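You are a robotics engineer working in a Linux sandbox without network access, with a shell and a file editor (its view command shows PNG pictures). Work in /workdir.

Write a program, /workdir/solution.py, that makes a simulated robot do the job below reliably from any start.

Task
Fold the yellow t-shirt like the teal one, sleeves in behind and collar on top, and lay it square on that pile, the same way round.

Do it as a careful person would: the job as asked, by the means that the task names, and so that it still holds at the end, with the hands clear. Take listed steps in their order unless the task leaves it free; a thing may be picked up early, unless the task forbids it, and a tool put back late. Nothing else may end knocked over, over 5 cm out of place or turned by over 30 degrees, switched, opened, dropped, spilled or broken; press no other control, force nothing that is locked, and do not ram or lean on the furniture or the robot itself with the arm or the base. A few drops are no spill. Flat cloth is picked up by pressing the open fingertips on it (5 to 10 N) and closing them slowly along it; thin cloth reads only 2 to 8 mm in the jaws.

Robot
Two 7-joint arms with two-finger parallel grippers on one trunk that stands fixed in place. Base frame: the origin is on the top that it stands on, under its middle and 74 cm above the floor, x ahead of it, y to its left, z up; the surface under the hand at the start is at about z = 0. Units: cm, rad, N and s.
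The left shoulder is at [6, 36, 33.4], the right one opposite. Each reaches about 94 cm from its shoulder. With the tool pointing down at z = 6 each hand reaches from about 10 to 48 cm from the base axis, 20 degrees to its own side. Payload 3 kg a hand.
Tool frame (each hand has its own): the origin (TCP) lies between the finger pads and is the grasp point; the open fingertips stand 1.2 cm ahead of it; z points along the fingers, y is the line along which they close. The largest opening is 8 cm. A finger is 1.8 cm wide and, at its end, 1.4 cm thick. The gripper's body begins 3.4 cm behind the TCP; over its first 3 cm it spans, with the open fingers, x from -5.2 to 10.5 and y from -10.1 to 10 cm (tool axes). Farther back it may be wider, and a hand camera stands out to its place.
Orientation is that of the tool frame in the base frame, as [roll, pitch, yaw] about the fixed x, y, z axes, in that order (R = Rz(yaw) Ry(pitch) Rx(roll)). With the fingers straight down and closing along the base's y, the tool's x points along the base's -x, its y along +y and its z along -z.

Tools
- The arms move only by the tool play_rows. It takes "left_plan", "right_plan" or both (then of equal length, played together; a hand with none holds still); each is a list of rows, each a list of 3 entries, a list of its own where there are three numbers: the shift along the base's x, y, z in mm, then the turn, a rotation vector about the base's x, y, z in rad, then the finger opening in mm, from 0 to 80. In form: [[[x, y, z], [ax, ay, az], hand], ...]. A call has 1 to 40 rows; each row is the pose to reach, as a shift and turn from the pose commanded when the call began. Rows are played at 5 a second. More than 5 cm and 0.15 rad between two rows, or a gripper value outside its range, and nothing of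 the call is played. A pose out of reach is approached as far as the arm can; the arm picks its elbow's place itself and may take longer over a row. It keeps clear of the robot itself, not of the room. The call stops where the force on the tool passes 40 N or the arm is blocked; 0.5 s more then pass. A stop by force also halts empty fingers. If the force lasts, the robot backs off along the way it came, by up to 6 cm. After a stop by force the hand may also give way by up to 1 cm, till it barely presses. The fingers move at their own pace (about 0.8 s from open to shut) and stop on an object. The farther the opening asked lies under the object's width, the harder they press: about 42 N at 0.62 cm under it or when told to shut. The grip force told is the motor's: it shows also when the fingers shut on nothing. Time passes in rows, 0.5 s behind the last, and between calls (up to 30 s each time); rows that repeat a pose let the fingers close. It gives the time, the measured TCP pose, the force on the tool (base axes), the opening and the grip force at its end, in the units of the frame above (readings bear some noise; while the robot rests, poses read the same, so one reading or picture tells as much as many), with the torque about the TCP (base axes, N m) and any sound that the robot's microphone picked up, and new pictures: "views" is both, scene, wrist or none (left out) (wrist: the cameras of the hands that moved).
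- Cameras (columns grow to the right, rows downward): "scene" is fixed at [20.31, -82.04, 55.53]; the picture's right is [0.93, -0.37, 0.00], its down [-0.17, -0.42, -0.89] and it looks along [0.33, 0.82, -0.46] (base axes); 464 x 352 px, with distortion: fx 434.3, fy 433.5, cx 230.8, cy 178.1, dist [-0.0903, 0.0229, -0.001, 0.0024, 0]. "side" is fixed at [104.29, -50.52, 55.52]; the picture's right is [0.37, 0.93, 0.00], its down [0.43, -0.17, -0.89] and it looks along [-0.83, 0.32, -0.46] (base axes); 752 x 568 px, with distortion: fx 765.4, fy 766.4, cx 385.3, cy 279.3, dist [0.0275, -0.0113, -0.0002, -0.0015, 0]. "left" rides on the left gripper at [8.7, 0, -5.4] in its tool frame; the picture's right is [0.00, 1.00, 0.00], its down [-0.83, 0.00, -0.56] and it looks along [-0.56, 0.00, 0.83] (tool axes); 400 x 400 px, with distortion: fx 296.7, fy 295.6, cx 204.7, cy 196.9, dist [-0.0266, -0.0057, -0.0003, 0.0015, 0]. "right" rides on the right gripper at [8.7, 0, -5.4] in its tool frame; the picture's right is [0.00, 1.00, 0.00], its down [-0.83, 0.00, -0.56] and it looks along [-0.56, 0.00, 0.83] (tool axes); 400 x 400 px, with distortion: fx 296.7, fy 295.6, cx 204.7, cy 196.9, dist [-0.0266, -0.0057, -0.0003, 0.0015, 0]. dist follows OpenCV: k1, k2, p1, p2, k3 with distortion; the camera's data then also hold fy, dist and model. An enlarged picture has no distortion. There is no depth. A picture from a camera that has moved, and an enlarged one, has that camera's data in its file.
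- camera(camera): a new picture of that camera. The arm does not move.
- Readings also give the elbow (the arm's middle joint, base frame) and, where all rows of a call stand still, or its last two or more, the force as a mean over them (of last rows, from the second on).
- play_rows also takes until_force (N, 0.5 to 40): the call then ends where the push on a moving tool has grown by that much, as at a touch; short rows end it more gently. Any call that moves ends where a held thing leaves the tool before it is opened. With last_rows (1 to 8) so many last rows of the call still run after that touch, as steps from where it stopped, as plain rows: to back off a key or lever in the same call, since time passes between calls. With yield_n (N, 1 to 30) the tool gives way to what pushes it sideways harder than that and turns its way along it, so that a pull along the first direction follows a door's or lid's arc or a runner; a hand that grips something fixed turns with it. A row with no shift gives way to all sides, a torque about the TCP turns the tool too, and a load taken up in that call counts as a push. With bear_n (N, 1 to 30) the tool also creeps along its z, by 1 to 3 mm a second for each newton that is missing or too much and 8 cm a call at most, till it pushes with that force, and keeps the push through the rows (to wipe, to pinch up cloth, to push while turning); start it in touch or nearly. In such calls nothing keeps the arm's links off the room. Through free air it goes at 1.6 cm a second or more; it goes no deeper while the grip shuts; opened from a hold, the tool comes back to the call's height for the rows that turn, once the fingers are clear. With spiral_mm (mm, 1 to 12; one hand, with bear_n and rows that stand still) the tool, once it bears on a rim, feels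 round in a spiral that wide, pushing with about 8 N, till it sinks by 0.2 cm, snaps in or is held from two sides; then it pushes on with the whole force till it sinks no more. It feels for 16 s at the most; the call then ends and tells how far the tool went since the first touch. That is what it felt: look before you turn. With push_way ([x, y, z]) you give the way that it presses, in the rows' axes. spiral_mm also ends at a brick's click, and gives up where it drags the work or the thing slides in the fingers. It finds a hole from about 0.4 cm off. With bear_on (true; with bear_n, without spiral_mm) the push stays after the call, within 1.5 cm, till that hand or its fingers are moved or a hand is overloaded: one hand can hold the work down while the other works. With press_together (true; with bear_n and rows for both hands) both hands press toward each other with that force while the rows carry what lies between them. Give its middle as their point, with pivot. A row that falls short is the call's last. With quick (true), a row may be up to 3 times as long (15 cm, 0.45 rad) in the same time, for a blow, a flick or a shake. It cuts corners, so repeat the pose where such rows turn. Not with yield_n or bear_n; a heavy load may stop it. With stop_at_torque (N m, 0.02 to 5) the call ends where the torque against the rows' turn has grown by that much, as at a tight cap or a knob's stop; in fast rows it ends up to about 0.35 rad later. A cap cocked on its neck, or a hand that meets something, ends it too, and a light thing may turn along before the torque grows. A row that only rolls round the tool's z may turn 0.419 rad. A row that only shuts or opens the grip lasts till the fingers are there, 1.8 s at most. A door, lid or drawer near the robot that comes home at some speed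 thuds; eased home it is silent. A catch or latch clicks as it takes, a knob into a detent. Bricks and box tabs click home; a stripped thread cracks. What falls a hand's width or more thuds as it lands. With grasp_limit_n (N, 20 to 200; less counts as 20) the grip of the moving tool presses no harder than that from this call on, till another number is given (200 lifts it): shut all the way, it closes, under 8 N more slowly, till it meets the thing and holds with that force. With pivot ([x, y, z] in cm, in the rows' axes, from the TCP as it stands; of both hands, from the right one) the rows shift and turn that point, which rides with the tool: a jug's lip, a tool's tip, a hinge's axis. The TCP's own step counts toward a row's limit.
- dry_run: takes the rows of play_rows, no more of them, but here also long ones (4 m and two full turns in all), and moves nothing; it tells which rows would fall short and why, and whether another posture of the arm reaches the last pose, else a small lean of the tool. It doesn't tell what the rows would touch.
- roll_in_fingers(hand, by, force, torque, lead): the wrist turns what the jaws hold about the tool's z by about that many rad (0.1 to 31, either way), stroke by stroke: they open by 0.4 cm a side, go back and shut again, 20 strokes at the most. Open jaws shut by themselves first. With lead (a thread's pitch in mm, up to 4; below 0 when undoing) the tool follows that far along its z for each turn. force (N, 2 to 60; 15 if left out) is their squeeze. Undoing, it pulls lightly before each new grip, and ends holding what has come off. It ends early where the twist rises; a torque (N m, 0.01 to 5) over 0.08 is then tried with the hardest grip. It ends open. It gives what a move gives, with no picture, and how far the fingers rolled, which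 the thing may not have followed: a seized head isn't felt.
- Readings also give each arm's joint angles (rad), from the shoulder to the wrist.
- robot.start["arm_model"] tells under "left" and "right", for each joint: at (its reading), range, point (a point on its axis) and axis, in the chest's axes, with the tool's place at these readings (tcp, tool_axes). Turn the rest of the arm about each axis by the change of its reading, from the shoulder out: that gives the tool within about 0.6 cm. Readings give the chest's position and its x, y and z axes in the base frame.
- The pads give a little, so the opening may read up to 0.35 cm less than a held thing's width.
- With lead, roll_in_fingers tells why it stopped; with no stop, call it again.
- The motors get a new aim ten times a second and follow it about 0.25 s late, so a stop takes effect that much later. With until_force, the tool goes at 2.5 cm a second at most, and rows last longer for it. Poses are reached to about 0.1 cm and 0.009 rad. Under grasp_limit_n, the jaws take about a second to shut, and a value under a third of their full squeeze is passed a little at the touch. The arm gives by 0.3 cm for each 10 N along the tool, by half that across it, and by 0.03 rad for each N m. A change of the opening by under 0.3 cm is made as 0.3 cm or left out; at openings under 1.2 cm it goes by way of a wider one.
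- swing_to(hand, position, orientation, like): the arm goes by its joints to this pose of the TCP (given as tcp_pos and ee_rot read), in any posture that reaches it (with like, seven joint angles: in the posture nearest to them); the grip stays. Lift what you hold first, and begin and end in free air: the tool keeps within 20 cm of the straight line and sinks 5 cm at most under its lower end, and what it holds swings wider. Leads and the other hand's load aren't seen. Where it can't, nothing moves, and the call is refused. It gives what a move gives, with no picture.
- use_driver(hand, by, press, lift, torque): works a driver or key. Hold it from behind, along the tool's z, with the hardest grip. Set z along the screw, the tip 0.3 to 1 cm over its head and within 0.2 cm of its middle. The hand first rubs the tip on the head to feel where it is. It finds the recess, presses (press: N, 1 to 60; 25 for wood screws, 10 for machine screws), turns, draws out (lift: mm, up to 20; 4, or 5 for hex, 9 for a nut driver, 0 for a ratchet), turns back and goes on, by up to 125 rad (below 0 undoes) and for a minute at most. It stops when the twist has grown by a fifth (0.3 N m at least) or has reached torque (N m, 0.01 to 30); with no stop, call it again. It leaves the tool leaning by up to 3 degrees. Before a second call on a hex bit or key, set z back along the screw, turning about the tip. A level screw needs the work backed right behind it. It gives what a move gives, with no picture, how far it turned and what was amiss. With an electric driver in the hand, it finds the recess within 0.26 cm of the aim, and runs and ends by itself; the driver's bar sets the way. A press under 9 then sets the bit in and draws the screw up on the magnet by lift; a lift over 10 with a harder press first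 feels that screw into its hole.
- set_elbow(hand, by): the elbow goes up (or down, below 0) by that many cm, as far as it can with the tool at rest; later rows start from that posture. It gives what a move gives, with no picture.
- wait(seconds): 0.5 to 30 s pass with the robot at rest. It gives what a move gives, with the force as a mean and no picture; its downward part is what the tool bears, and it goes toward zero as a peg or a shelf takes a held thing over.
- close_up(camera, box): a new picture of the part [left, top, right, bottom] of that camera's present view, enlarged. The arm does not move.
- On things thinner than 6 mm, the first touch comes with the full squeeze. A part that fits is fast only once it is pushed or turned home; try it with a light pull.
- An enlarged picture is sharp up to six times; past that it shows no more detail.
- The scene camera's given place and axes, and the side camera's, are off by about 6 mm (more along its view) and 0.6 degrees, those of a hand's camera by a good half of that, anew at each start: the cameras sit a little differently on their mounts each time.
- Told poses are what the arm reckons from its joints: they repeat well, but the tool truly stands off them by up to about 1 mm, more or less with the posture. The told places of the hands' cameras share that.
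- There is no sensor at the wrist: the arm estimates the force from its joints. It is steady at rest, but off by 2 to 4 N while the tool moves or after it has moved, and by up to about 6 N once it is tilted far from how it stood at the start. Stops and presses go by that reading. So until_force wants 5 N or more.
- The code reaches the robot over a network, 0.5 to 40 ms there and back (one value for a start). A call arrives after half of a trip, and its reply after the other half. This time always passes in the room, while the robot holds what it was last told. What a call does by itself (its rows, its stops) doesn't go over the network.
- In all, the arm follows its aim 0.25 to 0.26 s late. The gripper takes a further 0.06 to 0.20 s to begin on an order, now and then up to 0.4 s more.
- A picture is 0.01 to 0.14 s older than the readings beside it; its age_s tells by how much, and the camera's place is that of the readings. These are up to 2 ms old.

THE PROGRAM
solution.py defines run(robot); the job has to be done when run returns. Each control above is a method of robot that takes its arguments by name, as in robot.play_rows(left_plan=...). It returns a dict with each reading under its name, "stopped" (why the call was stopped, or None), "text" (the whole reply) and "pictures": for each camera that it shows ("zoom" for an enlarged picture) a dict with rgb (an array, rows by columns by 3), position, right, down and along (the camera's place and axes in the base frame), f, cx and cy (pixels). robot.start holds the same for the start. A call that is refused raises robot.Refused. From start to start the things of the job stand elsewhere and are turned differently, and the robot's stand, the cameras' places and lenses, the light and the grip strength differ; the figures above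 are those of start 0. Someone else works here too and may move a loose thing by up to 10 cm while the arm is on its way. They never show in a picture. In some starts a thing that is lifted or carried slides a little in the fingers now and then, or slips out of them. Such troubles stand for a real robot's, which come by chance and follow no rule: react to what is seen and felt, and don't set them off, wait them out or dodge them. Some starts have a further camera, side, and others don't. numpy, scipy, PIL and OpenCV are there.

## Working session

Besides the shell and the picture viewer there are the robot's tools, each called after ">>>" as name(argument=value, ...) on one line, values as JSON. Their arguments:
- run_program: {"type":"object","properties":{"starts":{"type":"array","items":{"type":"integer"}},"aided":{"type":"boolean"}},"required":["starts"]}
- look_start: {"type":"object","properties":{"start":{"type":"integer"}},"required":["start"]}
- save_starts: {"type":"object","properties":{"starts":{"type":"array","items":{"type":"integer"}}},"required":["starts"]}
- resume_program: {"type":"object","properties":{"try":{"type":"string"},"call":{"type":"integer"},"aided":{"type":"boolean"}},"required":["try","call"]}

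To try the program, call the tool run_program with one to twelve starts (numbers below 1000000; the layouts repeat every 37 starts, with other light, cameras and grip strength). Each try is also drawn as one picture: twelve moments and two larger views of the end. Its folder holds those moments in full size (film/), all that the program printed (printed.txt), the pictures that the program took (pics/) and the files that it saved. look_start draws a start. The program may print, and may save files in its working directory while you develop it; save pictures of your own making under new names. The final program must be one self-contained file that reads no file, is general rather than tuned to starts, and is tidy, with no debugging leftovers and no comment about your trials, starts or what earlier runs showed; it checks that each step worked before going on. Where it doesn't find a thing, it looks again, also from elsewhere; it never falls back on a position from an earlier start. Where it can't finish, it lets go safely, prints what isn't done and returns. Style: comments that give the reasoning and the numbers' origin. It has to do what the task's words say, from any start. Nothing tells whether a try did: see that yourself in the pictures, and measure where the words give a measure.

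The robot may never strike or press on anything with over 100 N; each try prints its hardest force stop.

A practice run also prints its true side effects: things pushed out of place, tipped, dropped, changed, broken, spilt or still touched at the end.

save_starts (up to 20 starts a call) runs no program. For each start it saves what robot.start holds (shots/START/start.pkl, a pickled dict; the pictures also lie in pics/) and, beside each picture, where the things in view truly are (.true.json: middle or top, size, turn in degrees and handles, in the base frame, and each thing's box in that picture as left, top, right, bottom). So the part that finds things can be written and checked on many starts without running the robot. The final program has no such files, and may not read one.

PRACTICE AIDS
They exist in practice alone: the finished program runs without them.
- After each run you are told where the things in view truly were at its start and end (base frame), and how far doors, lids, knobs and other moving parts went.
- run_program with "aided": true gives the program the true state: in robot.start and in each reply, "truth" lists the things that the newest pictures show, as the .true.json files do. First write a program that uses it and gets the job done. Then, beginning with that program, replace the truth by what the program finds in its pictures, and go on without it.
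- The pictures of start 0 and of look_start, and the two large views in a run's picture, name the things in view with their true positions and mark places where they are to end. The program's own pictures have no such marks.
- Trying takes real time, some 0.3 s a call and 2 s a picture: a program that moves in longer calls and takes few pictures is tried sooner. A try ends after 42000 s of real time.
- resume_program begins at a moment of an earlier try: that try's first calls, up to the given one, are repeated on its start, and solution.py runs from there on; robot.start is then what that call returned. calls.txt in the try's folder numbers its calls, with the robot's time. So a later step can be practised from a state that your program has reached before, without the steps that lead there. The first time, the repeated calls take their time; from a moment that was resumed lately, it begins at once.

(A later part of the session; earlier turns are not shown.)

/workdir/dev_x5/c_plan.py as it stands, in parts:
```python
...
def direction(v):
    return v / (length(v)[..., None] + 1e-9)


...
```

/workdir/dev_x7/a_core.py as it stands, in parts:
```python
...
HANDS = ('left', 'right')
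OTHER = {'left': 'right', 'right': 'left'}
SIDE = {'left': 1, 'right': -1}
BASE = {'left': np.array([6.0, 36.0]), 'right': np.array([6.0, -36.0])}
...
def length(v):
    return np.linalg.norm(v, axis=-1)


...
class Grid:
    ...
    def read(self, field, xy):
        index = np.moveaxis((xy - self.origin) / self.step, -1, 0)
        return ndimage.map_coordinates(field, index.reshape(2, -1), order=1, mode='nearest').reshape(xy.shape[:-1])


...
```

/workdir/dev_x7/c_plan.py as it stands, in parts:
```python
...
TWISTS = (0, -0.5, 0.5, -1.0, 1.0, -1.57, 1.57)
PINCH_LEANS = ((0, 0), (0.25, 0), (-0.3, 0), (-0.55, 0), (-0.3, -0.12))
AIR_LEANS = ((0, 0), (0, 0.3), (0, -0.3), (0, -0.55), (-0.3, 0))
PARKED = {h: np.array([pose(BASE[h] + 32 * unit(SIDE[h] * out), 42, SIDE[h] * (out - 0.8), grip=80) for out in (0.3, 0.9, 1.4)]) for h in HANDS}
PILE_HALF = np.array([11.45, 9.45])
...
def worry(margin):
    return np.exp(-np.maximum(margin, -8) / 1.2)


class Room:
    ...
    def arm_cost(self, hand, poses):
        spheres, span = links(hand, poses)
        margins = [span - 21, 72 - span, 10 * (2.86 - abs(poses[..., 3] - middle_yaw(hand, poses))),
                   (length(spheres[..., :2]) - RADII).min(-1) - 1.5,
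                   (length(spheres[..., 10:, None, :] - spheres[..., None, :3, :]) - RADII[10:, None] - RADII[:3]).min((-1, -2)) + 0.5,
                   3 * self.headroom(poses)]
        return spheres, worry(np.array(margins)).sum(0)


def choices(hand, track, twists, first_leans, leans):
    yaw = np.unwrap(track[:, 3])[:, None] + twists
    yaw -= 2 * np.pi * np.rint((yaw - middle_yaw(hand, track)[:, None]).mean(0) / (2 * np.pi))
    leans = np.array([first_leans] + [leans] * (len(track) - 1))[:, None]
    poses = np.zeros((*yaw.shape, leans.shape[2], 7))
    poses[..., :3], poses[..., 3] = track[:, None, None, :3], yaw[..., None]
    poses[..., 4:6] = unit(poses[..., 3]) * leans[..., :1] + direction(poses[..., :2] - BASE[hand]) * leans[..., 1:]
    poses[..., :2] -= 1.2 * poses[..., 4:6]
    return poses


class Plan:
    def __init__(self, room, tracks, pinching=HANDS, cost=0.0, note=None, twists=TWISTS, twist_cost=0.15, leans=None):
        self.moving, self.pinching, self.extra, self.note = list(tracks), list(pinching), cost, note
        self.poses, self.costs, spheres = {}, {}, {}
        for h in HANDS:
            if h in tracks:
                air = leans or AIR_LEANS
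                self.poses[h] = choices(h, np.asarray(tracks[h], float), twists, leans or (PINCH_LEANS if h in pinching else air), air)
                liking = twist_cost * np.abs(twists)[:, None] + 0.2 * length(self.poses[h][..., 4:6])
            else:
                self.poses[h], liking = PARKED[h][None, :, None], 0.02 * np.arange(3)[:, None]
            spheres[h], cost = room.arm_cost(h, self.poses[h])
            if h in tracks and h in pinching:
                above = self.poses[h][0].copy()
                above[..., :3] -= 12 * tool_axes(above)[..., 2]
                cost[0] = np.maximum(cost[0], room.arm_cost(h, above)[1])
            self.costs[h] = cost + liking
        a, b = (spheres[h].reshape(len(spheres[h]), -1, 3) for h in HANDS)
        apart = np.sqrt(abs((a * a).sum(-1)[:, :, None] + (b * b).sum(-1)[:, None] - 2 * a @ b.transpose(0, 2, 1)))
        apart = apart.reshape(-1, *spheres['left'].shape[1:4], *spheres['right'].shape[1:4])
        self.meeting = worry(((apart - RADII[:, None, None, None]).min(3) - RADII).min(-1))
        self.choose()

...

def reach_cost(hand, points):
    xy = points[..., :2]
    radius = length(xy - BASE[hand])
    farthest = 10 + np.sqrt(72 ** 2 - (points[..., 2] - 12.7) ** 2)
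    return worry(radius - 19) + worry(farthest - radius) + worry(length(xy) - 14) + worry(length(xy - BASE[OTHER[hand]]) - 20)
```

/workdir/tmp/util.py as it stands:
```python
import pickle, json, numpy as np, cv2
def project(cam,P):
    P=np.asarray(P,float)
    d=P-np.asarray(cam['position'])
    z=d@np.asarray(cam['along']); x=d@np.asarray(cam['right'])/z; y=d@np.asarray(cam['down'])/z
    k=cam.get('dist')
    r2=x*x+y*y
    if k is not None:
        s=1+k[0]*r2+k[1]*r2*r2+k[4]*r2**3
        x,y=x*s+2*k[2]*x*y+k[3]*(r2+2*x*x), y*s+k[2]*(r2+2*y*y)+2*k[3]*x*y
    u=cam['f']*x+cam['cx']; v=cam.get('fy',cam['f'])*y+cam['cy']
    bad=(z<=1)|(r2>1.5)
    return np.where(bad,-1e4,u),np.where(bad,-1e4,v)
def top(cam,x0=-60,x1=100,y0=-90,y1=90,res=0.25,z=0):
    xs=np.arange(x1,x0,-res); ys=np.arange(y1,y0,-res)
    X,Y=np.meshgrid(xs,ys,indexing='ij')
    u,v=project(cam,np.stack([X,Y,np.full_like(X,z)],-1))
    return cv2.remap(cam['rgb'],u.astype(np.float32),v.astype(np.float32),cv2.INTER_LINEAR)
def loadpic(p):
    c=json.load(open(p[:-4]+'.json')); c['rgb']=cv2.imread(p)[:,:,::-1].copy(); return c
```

View /workdir/tmp/a.png

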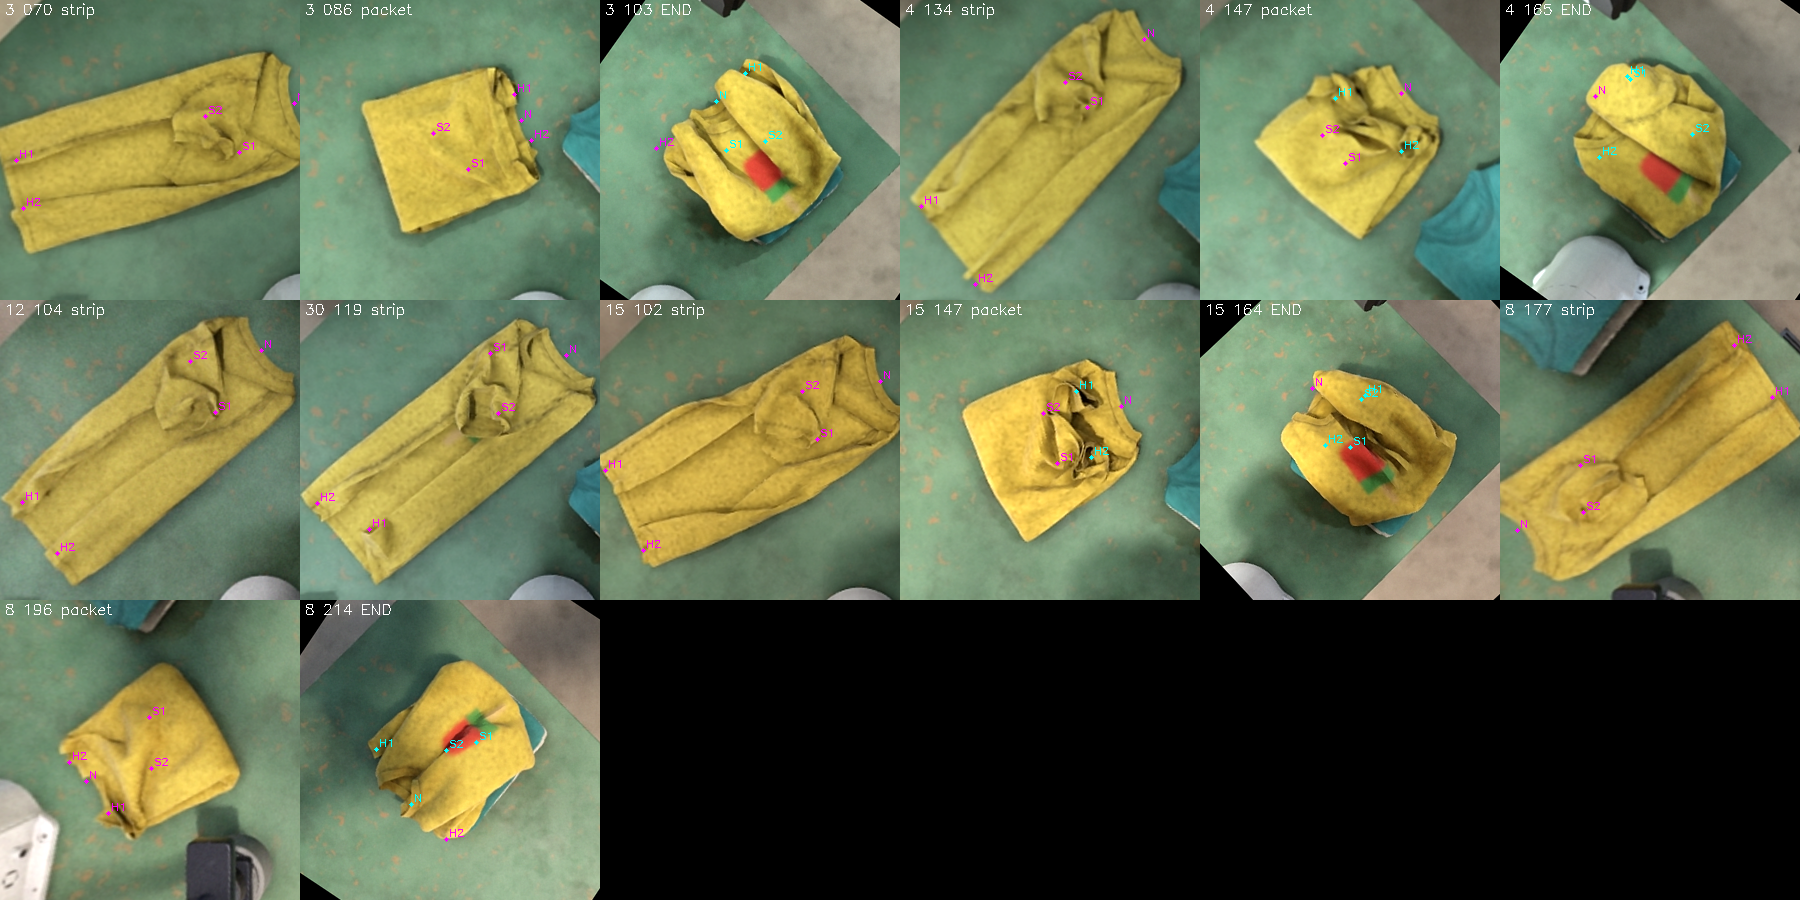

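```bash
cd /workdir && python tmp/watch.py 'LOOK (open|side)' 8 240 runs/016_start{12,30,15,1,5,8} | tail -3; for s in 12 30 15 1 5 8 21; do echo "== $s"; grep -E "^(SETBACK|CONE|WIDE|SIDE|NoWay|FAILED|tops)" runs/016_start$s/log.txt | cut -c1-110 | sed 's/np.float64//g' | tr '\n' ';' | cut -c1-1300; echo; done
```

```text
== 12
tops [] corners [(1.26, [61.5, -27.3]), (1.26, [45.1, -22.7]), (1.34, [56.4, -43.4]), (1.46, [37.6, -29.2])];CONE [55.5, -41.0] by hem False;WIDE [30.56, -29.25] 220 sleeve hand right laycost 0.0;tops [(0.16, -1)] corners [(1.68, [15.3, -11.3]), (1.91, [44.5, -49.1])];SIDE berth [34.0, -20.0] 310 1 drag 14 rough 1 flap on top True;tops [(0.25, -1)] corners [(0.17, [27.5, 4.3]), (0.32, [12.9, -10.1]), (0.68, [38.9, -42.7])];SIDE berth [34.0, -20.0] 310 1 drag 14 rough 0 flap on top True;tops [(0.16, -1)] corners [(0.27, [28.4, 6.2]), (0.29, [11.6, -9.1]), (0.84, [39.3, -42.1])];SIDE berth [34.0, -20.0] 310 1 drag 14 rough 0 flap on top True;SETBACK the arms have no way for the next step;SETBACK the arms have no way for the next step;SETBACK the arms have no way for the next step;SETBACK the arms have no way for the next step;

== 30
tops [] corners [(1.22, [32.9, -21.2]), (1.32, [27.4, -30.1]), (1.6, [49.4, -33.1]), (1.61, [47.2, -18.7])];CONE [48.5, -31.0] by hem False;WIDE [31.4, -34.82] 210 sleeve hand right laycost 0.0;tops [(0.12, -1), (0.38, 1)] corners [(0.85, [18.3, -14.0])];SIDE berth [34.0, -22.0] 310 1 drag 14 rough 1 flap on top True;tops [(0.19, -1)] corners [(0.24, [30.6, 1.7]), (0.32, [13.6, -12.0]), (0.77, [39.0, -45.7])];SIDE berth [34.0, -22.0] 310 1 drag 14 rough 0 flap on top True;tops [(0.11, -1)] corners [(0.18, [28.7, 2.9]), (0.29, [11.3, -12.0]), (0.68, [37.8, -45.7])];SIDE berth [34.0, -22.0] 310 1 drag 14 rough 0 flap on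 top True;tops [(0.13, -1)] corners [(0.29, [29.4, 3.0]), (0.36, [10.8, -11.2]), (0.67, [38.2, -44.6])];SIDE berth [34.0, -22.0] 310 1 drag 14 rough 0 flap on top True;SETBACK the arms have no way for the next step;SETBACK the arms have no way for the next step;SETBACK the arms have no way for the next step;SETBACK the arms have no way for the next step;

== 15
tops [] corners [(1.24, [58.0, -29.6]), (1.27, [41.9, -26.8]), (1.32, [54.6, -45.0]), (1.35, [34.1, -33.4])];CONE [53.25, -43.75] by hem False;WIDE [28.56, -27.25] 220 sleeve hand right laycost 0.0;tops [(0.12, -1), (0.46, 1)] corners [(1.79, [12.9, -8.1])];SIDE berth [34.0, -20.0] 300 1 drag 14 rough 1 flap on top True;tops [(0.25, -1)] corners [(0.33, [38.2, 5.3]), (0.4, [16.0, -4.6]), (0.68, [35.4, -42.3])];SIDE berth [34.0, -20.0] 300 1 drag 14 rough 0 flap on top True;tops [(0.13, -1)] corners [(0.28, [15.6, -4.6]), (0.56, [39.4, 5.7]), (0.64, [36.0, -43.2])];SIDE berth [34.0, -20.0] 300 1 drag 14 rough 0 flap on top True;SETBACK a pinch caught nothing;

== 1
tops [] corners [(0.99, [19.3, 42.9]), (1.24, [25.9, 20.3]), (1.29, [35.6, 42.0]), (1.35, [19.0, 25.9])];CONE [32.75, 41.25] by hem False;WIDE [20.52, 38.22] 170 sleeve hand left laycost 0.0;tops [(0.51, 1)] corners [(1.52, [24.6, 60.8]), (1.6, [15.9, 14.3])];SIDE berth [26.0, 6.0] 130 -1 drag 9 rough 1 flap on top True;tops [(0.27, 1)] corners [(0.27, [47.9, -4.4]), (0.88, [4.3, 14.9]), (1.18, [31.3, -16.9])];SIDE berth [26.0, 6.0] 130 -1 drag 9 rough 0 flap on top True;SETBACK the cloth slipped out of the fingers;WIDE [20.52, 38.22] 170 sleeve hand left laycost 0.0;tops [] corners [(0.67, [25.0, 61.0]), (0.85, [45.8, 34.6]), (0.89, [37.0, 21.9]), (1.12, [17.1, 13.4])];CONE [25.76, 58.9] by hem True;WIDE [24.75, 29.44] 130 sleeve hand right laycost 0.0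;tops [] corners [(1.13, [43.3, 46.8]), (1.53, [5.5, 13.5])];CONE [7.39, 13.7] by hem False;WIDE [19.0, 34.0] 180 sleeve hand left laycost 0.0;tops [(0.31, -1)] corners [(1.5, [15.0, 7.7]), (2.02, [18.0, 57.1]), (2.28, [14.5, 14.3])];SIDE berth [26.0, 22.0] 250 1 drag 14 rough 1 flap on top True;tops [] corners [(0.32, [40.9, 36.4]), (0.73, [9.9, 6.4]), (1.07, [42.1, 10.1]), (1.18, [22.2, 44.3])];CONE [39.24, 35.72] by hem True;CONE [11.39, 7.33] by hem True;WIDE [19.0, 34.0] 180 sleeve hand left laycost 0.0;

== 5
tops [] corners [(0.94, [25.8, 58.0]), (1.22, [41.5, 55.1]), (1.23, [30.6, 34.4]), (1.3, [23.7, 41.2])];CONE [40.0, 54.25] by hem False;WIDE [19.0, 36.0] 180 sleeve hand left laycost 0.0;tops [] corners [(0.3, [48.3, 52.9]), (0.35, [49.4, 22.9]), (1.54, [18.9, 59.3]), (1.61, [18.8, 12.1])];CONE [47.06, 51.58] by hem True;SETBACK a pinch caught nothing;tops [] corners [(0.28, [48.4, 53.1]), (0.39, [49.0, 23.3]), (1.48, [19.3, 12.2]), (1.53, [19.2, 59.3])];CONE [46.69, 51.21] by hem True;SETBACK a pinch caught nothing;tops [] corners [(0.28, [48.7, 52.8]), (0.49, [49.0, 23.5]), (1.49, [19.4, 12.3]), (1.61, [18.9, 59.4])];CONE [46.49, 50.44] by hem True;SETBACK a pinch caught nothing;tops [] corners [(0.28, [49.0, 52.9]), (0.47, [49.0, 23.5]), (1.47, [20.0, 59.5]), (1.56, [19.3, 12.2])];CONE [46.25, 49.95] by hem True;SETBACK a pinch caught nothing;tops [] corners [(0.32, [49.3, 52.9]), (0.52, [48.9, 23.6]), (1.42, [21.2, 59.8]), (1.66, [19.4, 12.5])];CONE [46.52, 49.96] by hem True;SETBACK a pinch caught nothing;tops [] corners [(0.41, [49.6, 53.0]), (0.52, [49.0, 23.7]), (1.54, [21.0, 60.1]), (1.64, [19.3, 12.5])];CONE [46.75, 50.07] by hem True;WIDE [24.75, 29.44] 130 sleeve hand right laycost 0.0;tops [(0.15, -1)] corners [(1.08, [5.6, 14.4]), (1.95, [44.9, 45.8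])];SETBACK a pin

== 8
tops [] corners [(0.97, [18.3, 45.1]), (1.16, [34.1, 46.8]), (1.29, [20.9, 28.8]), (1.31, [29.5, 23.9])];CONE [33.5, 45.25] by hem False;WIDE [21.0, 32.0] 180 sleeve hand left laycost 0.0;tops [(0.35, 1), (0.52, -1)] corners [(1.36, [20.6, 7.8])];SIDE berth [22.0, 4.0] 120 -1 drag 14 rough 1 flap on top True;tops [(0.36, 1)] corners [(0.67, [1.8, 16.3]), (0.89, [20.4, -17.1]), (1.22, [36.9, -11.7]), (2.49, [26.6, -18;NoWay no shoulder and hem to take;CONE [3.69, 15.75] by hem True;WIDE [29.18, 26.6] 120 sleeve hand right laycost 0.0;tops [] corners [(0.71, [39.9, 2.6]), (0.75, [10.2, 17.7]), (1.03, [11.8, 8.5]), (1.51, [48.5, 37.6])];CONE [38.33, 3.93] by hem True;WIDE [21.0, 32.0] 180 sleeve hand left laycost 0.0;tops [(0.5, 1), (0.51, -1)] corners [(1.83, [20.3, 6.7])];SIDE berth [22.0, 4.0] 120 -1 drag 14 rough 1 flap on top True;tops [(0.34, 1)] corners [(0.32, [23.2, -19.2]), (0.36, [44.1, -8.1]), (0.79, [1.4, 17.9])];SIDE berth [22.0, 4.0] 120 -1 drag 14 rough 0 flap on top True;SETBACK a pinch caught nothing;

== 21
tops [] corners [(1.06, [21.2, 3.5]), (1.09, [19.5, 25.5]), (1.13, [8.9, 14.5]), (1.2, [31.0, 5.5])];CONE [19.75, 24.0] by hem False;WIDE [28.85, -28.61] 220 sleeve hand left laycost 0.0;tops [] corners [(0.75, [49.0, -5.7]), (0.96, [52.7, -29.9]), (1.05, [44.1, -47.3]), (1.4, [13.7, -10.2])];CONE [48.28, -6.98] by hem True;SETBACK the shirt has been moved;tops [] corners [(0.7, [49.1, -5.7]), (0.87, [53.3, -29.7]), (1.13, [44.1, -47.2]), (1.48, [13.7, -10.3])];CONE [48.28, -6.99] by hem True;SETBACK the shirt has been moved;tops [] corners [(0.68, [49.0, -5.7]), (0.88, [53.5, -29.8]), (1.05, [44.2, -47.2]), (1.39, [13.6, -10.2])];CONE [48.26, -6.99] by hem True;SETBACK the shirt has been moved;tops [] corners [(0.72, [49.0, -5.6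]), (0.82, [53.4, -29.8]), (1.21, [44.1, -47.3]), (1.51, [13.6, -10.3])];CONE [48.21, -6.94] by hem True;SETBACK the shirt has been moved;tops [] corners [(0.76, [49.1, -5.7]), (0.91, [53.5, -29.7]), (1.17, [44.1, -47.1]), (1.43, [13.6, -10.2])];CONE [48.3, -6.99] by hem True;SETBACK the shirt has been moved;tops [] corners [(0.69, [49.0, -5.7]), (0.93, [53.6, -29.7]), (1.12, [44.1, -47.3]), (1.48, [13.7, -10.3])];CONE [48.25, -7.02] by hem True;SETBACK the shirt has been moved;tops [] corners [(0.68, [49.0, -5.6]), (0.94, [53.2, -29.7]), (1.17, [44.0, -4
```

View /workdir/tmp/a.png

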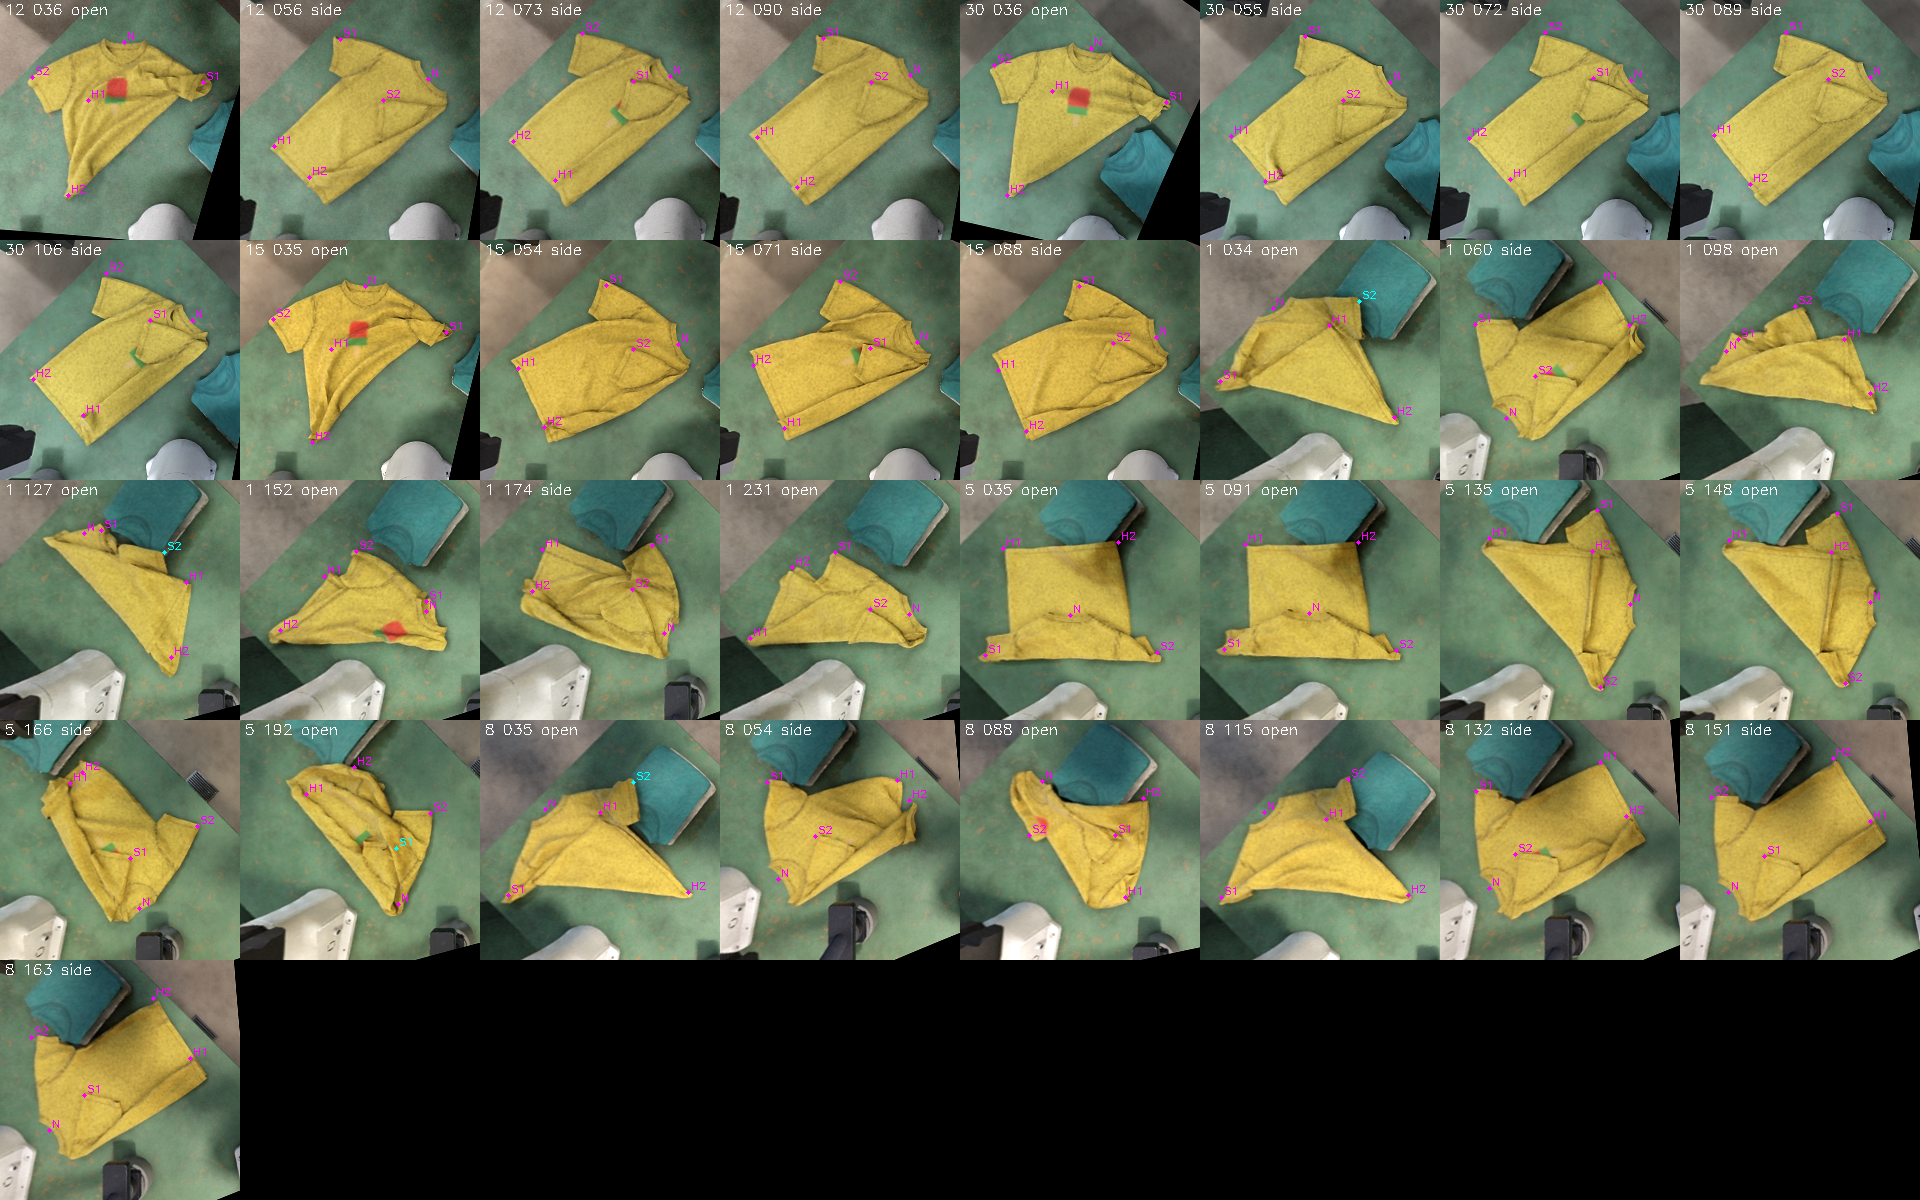

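```bash
cd /workdir && cat tmp/pinches.py; python tmp/pinches.py runs/016_start* | awk 'NR<=200' | grep -v "lean 0.0 " | head -50 | cut -c1-150; grep -h "packet flaw\|strip collar" runs/016_start{3,8,4,15}/log.txt | cut -c1-300
```

```text
import sys,re,glob
for d in sys.argv[1:]:
    L=[l for l in open(d+'/log.txt')]
    M=[(i,l) for i,l in enumerate(L) if re.match(r'm\d+ ',l)]
    for (i0,a),(i1,b) in zip(M,M[1:]):
        if 'bear_n' in b:
            dt=float(re.search(r't=([\d.]+)',b)[1])-float(re.search(r't=([\d.]+)',a)[1])
            o=[]
            A={m[0]:m[1:] for m in re.findall(r'([lr]):\[([^\]]*)\] F\[([^\]]*)\] w([\d.]+)',a)}
            for h,p,F,w in re.findall(r'([lr]):\[([^\]]*)\] F\[([^\]]*)\] w([\d.]+)',b):
                p=[float(x) for x in p.split(',')]; pa=[float(x) for x in A[h][0].split(',')]
                o.append(f"{h} z{pa[2]}>{p[2]} ln{(p[4]**2+p[5]**2)**.5:.1f} F{A[h][1].split(',')[2].strip()}>{F.split(',')[2].strip()} w{w}"+(' EMPTY' if float(w)<0.1 else ''))
            if len(sys.argv)<4 or 'EMPTY' in ''.join(o): print(d[-7:],b.split()[0],f'{dt:.1f}s',' | '.join(o),[l.strip()[:150] for l in L[i1+1:i1+3] if l.startswith('     |')])
start11 m54 2.0s r z1.8>1.6 ln0.0 F1.8>5.6 w0.0 EMPTY []
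start11 m92 6.2s l z1.9>1.7 ln0.2 F0.6>7.2 w0.02 EMPTY []
start15 m68 6.1s l z2.0>1.7 ln0.0 F0.9>7.0 w0.64 | r z2.2>1.6 ln0.2 F0.9>6.7 w0.0 EMPTY []
_start5 m24 2.4s l z2.0>1.6 ln0.3 F2.6>7.4 w0.0 EMPTY []
_start5 m32 2.3s l z1.9>1.6 ln0.3 F1.7>6.7 w0.0 EMPTY []
_start5 m40 6.1s l z2.0>1.6 ln0.3 F1.9>7.0 w0.0 EMPTY []
_start5 m48 6.2s l z2.0>1.6 ln0.3 F3.5>8.6 w0.0 EMPTY []
_start5 m56 1.7s l z1.9>1.6 ln0.3 F1.8>6.7 w0.0 EMPTY []
_start5 m84 6.1s l z1.8>1.7 ln0.0 F3.6>6.5 w0.0 EMPTY | r z1.8>1.5 ln0.0 F0.2>6.8 w0.3 []
_start8 m95 6.2s l z1.7>1.5 ln0.0 F0.4>6.5 w0.0 EMPTY | r z1.7>1.5 ln0.0 F0.3>7.1 w0.27 []
strip collar 0.08 [-0.4, -0.17] -0.01 edges [[9.1, 9.2, 9.3, 9.5, 9.7, 9.7, 9.7, 9.5, 9.3, 9.2, 9.1, 8.9], [9.2, 9.5, 9.5, 9.4, 9.3, 9.4, 9.3, 9.4, 9.3, 9.4, 9.4, 9.1]] bottom [-43.64, -43.78]
packet flaw 0.62 size [19.95, 21.4] min [-9.67, -10.92] widths [19.8, 19.9, 19.6, 19.4, 18.9, 18.7]
strip collar 0.22 [0.22, 0.31] -0.01 edges [[9.9, 9.7, 9.4, 9.5, 9.3, 9.1, 8.8, 8.9, 8.9, 8.9, 8.8, 8.8], [9.7, 9.7, 9.5, 9.5, 9.4, 9.3, 9.1, 9.0, 8.9, 8.8, 8.6, 8.7]] bottom [-42.94, -42.59]
packet flaw 0.64 size [20.46, 20.93] min [-9.68, -10.61] widths [19.2, 19.9, 19.5, 18.8, 17.9, 18.7]
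strip collar 0.17 [0.98, 0.31] -0.04 edges [[8.8, 9.0, 9.3, 9.2, 9.2, 9.3, 9.2, 9.1, 8.9, 8.7, 8.4, 8.3], [8.9, 9.2, 9.1, 9.1, 9.2, 9.1, 8.9, 9.0, 8.7, 8.9, 8.8, 8.2]] bottom [-43.19, -41.47]
packet flaw 0.63 size [20.46, 20.94] min [-12.02, -10.31] widths [20.2, 20.4, 20.1, 19.5, 19.5, 17.4]
strip collar 0.19 [-0.63, 0.34] -0.0 edges [[9.2, 9.5, 9.8, 9.8, 9.9, 9.7, 9.8, 10.1, 9.4, 8.9, 8.4, 7.8], [9.3, 9.7, 9.9, 10.3, 10.0, 9.3, 8.9, 8.8, 9.1, 9.3, 9.4, 9.5]] bottom [-42.78, -42.79]
strip collar 0.21 [-0.34, 0.66] -0.03 edges [[9.0, 9.6, 9.7, 9.9, 9.8, 10.2, 10.2, 9.9, 9.4, 8.9, 8.3, 8.1], [9.1, 9.6, 9.9, 10.3, 10.4, 9.7, 9.1, 9.1, 9.2, 9.2, 9.2, 9.5]] bottom [-41.54, -42.14]
packet flaw 0.54 size [21.5, 22.1] min [-9.1, -11.04] widths [21.2, 21.4, 20.6, 19.6, 18.8, 18.0]
```

```bash
cd /workdir && grep -h bear_n runs/016_start{3,4,15,8}/log.txt | sed -E 's/real=[0-9]+ rows=4//; s/F\[[^]]*\]//g; s/\{.*//' | awk '{print}' | grep -E "w0\.(4|5|6|7|8|9)|w1\." | cut -c1-170 | tail -12
python - <<'EOF'
import re
p='/workdir/dev/c_plan.py'
s=open(p).read()
s=s.replace("""PINCH_LEANS = ((0, 0), (0.25, 0), (-0.3, 0), (-0.55, 0), (-0.3, -0.12))
AIR_LEANS = ((0, 0), (0, 0.3), (0, -0.3), (0, -0.55), (-0.3, 0))
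""","""PINCH_LEANS = ((0, 0), (0.25, 0), (-0.15, 0), (-0.3, 0), (-0.55, 0), (-0.3, -0.12), (0, 0.12))
AIR_LEANS = ((0, 0), (0, 0.3), (0, 0.55), (0, -0.3), (0, -0.55), (-0.3, 0), (0.25, 0))
""")
s=s.replace("margins = [span - 21, 72 - span,","margins = [1.5 * (span - 22), 1.5 * (71.4 - span),")
s=s.replace("""    poses[..., :2] -= 1.2 * poses[..., 4:6]
    return poses
""","""    poses[..., :2] -= 1.2 * poses[..., 4:6]
    return poses
""")
s=s.replace("twists=TWISTS, twist_cost=0.15","twists=TWISTS[:5], twist_cost=0.15")
s=s.replace("""                cost[0] = np.maximum(cost[0], room.arm_cost(h, above)[1])
""","""                cost[0] = np.maximum(cost[0], room.arm_cost(h, above)[1]) + 0.8 * length(above[..., 4:6])
""")
s=s[:s.index("def reach_cost")]+'''def reach_cost(points):
    cost = 0
    for hand in HANDS:
        xy, z, other = points[hand][..., :2], points[hand][..., 2], points[OTHER[hand]][..., :2]
        radius, way = length(xy - BASE[hand]), direction(xy - BASE[hand])
        farthest = 11 + np.sqrt(72 ** 2 - (z - 12.7) ** 2)
        cost = cost + worry(radius - 20) + worry(farthest - radius) + worry(length(xy) - 14) + worry(length(xy - BASE[OTHER[hand]]) - 19)
        for thing, gap in ((other, 8), (np.zeros(2), 8)):
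            aside = -SIDE[hand] * (way[..., 0] * (thing - xy)[..., 1] - way[..., 1] * (thing - xy)[..., 0])
            cost = cost + worry(np.where(((thing - xy) * way).sum(-1) < 0, aside, length(thing - xy)) / 2 - gap / 2).clip(max=8)
    return cost
'''
open(p,'w').write(s)
EOF
```

```text
m64 t=216.9  l:[26.6, 4.1, 1.5, -0.9, -0.0, -0.0]  w0.28 e1 r:[51.4, -25.2, 1.4, 2.3, 0.0, -0.0]  w0.4 e0 
m93 t=305.5  r:[34.0, -20.3, 2.1, 0.9, -0.3, -0.4]  w0.48 ERR0.9 e0 
m13 t=59.0  l:[38.6, -7.5, 1.5, -1.3, 0.0, -0.0]  w0.42 e0 
m35 t=124.8  l:[37.6, 3.5, 1.5, -1.3, -0.0, -0.0]  w0.26 e0 r:[49.5, -32.9, 1.5, 1.9, 0.0, -0.0]  w0.4 e0 
m45 t=154.7  l:[38.7, 3.9, 1.5, -1.3, -0.0, -0.0]  w0.26 e0 r:[49.1, -32.4, 1.4, 1.9, 0.0, 0.0]  w0.42 e0 
m68 t=222.4  l:[18.3, -6.2, 1.7, 0.4, 0.0, -0.0]  w0.64 e5 r:[32.4, 0.6, 1.6, 3.1, -0.2, 0.0]  w0.0 e2 
m13 t=57.0  r:[21.1, 3.0, 1.5, 1.2, 0.0, -0.0]  w0.41 e0 
m24 t=89.8  l:[46.9, 36.2, 1.5, -2.3, -0.0, 0.0]  w0.41 e0 r:[21.5, 9.6, 1.4, 0.8, 0.0, -0.0]  w0.65 e0 
m43 t=142.7  r:[26.0, 3.8, 1.7, 0.9, 0.0, -0.0]  w0.41 e0 
m71 t=221.4  l:[48.6, 35.8, 1.5, -2.3, 0.0, -0.0]  w0.37 e0 r:[21.7, 8.8, 1.4, 0.8, 0.0, 0.0]  w0.41 e1 
m114 t=345.9  l:[40.2, -8.7, 1.7, -2.6, -0.2, -0.1]  w0.27 e16 r:[26.4, -17.2, 1.8, 1.1, -0.1, -0.3]  w0.51 e1 
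m124 t=380.6  l:[20.5, 3.7, 2.2, 0.5, -0.0, -0.0]  w0.41 ERR0.6 e0 
```

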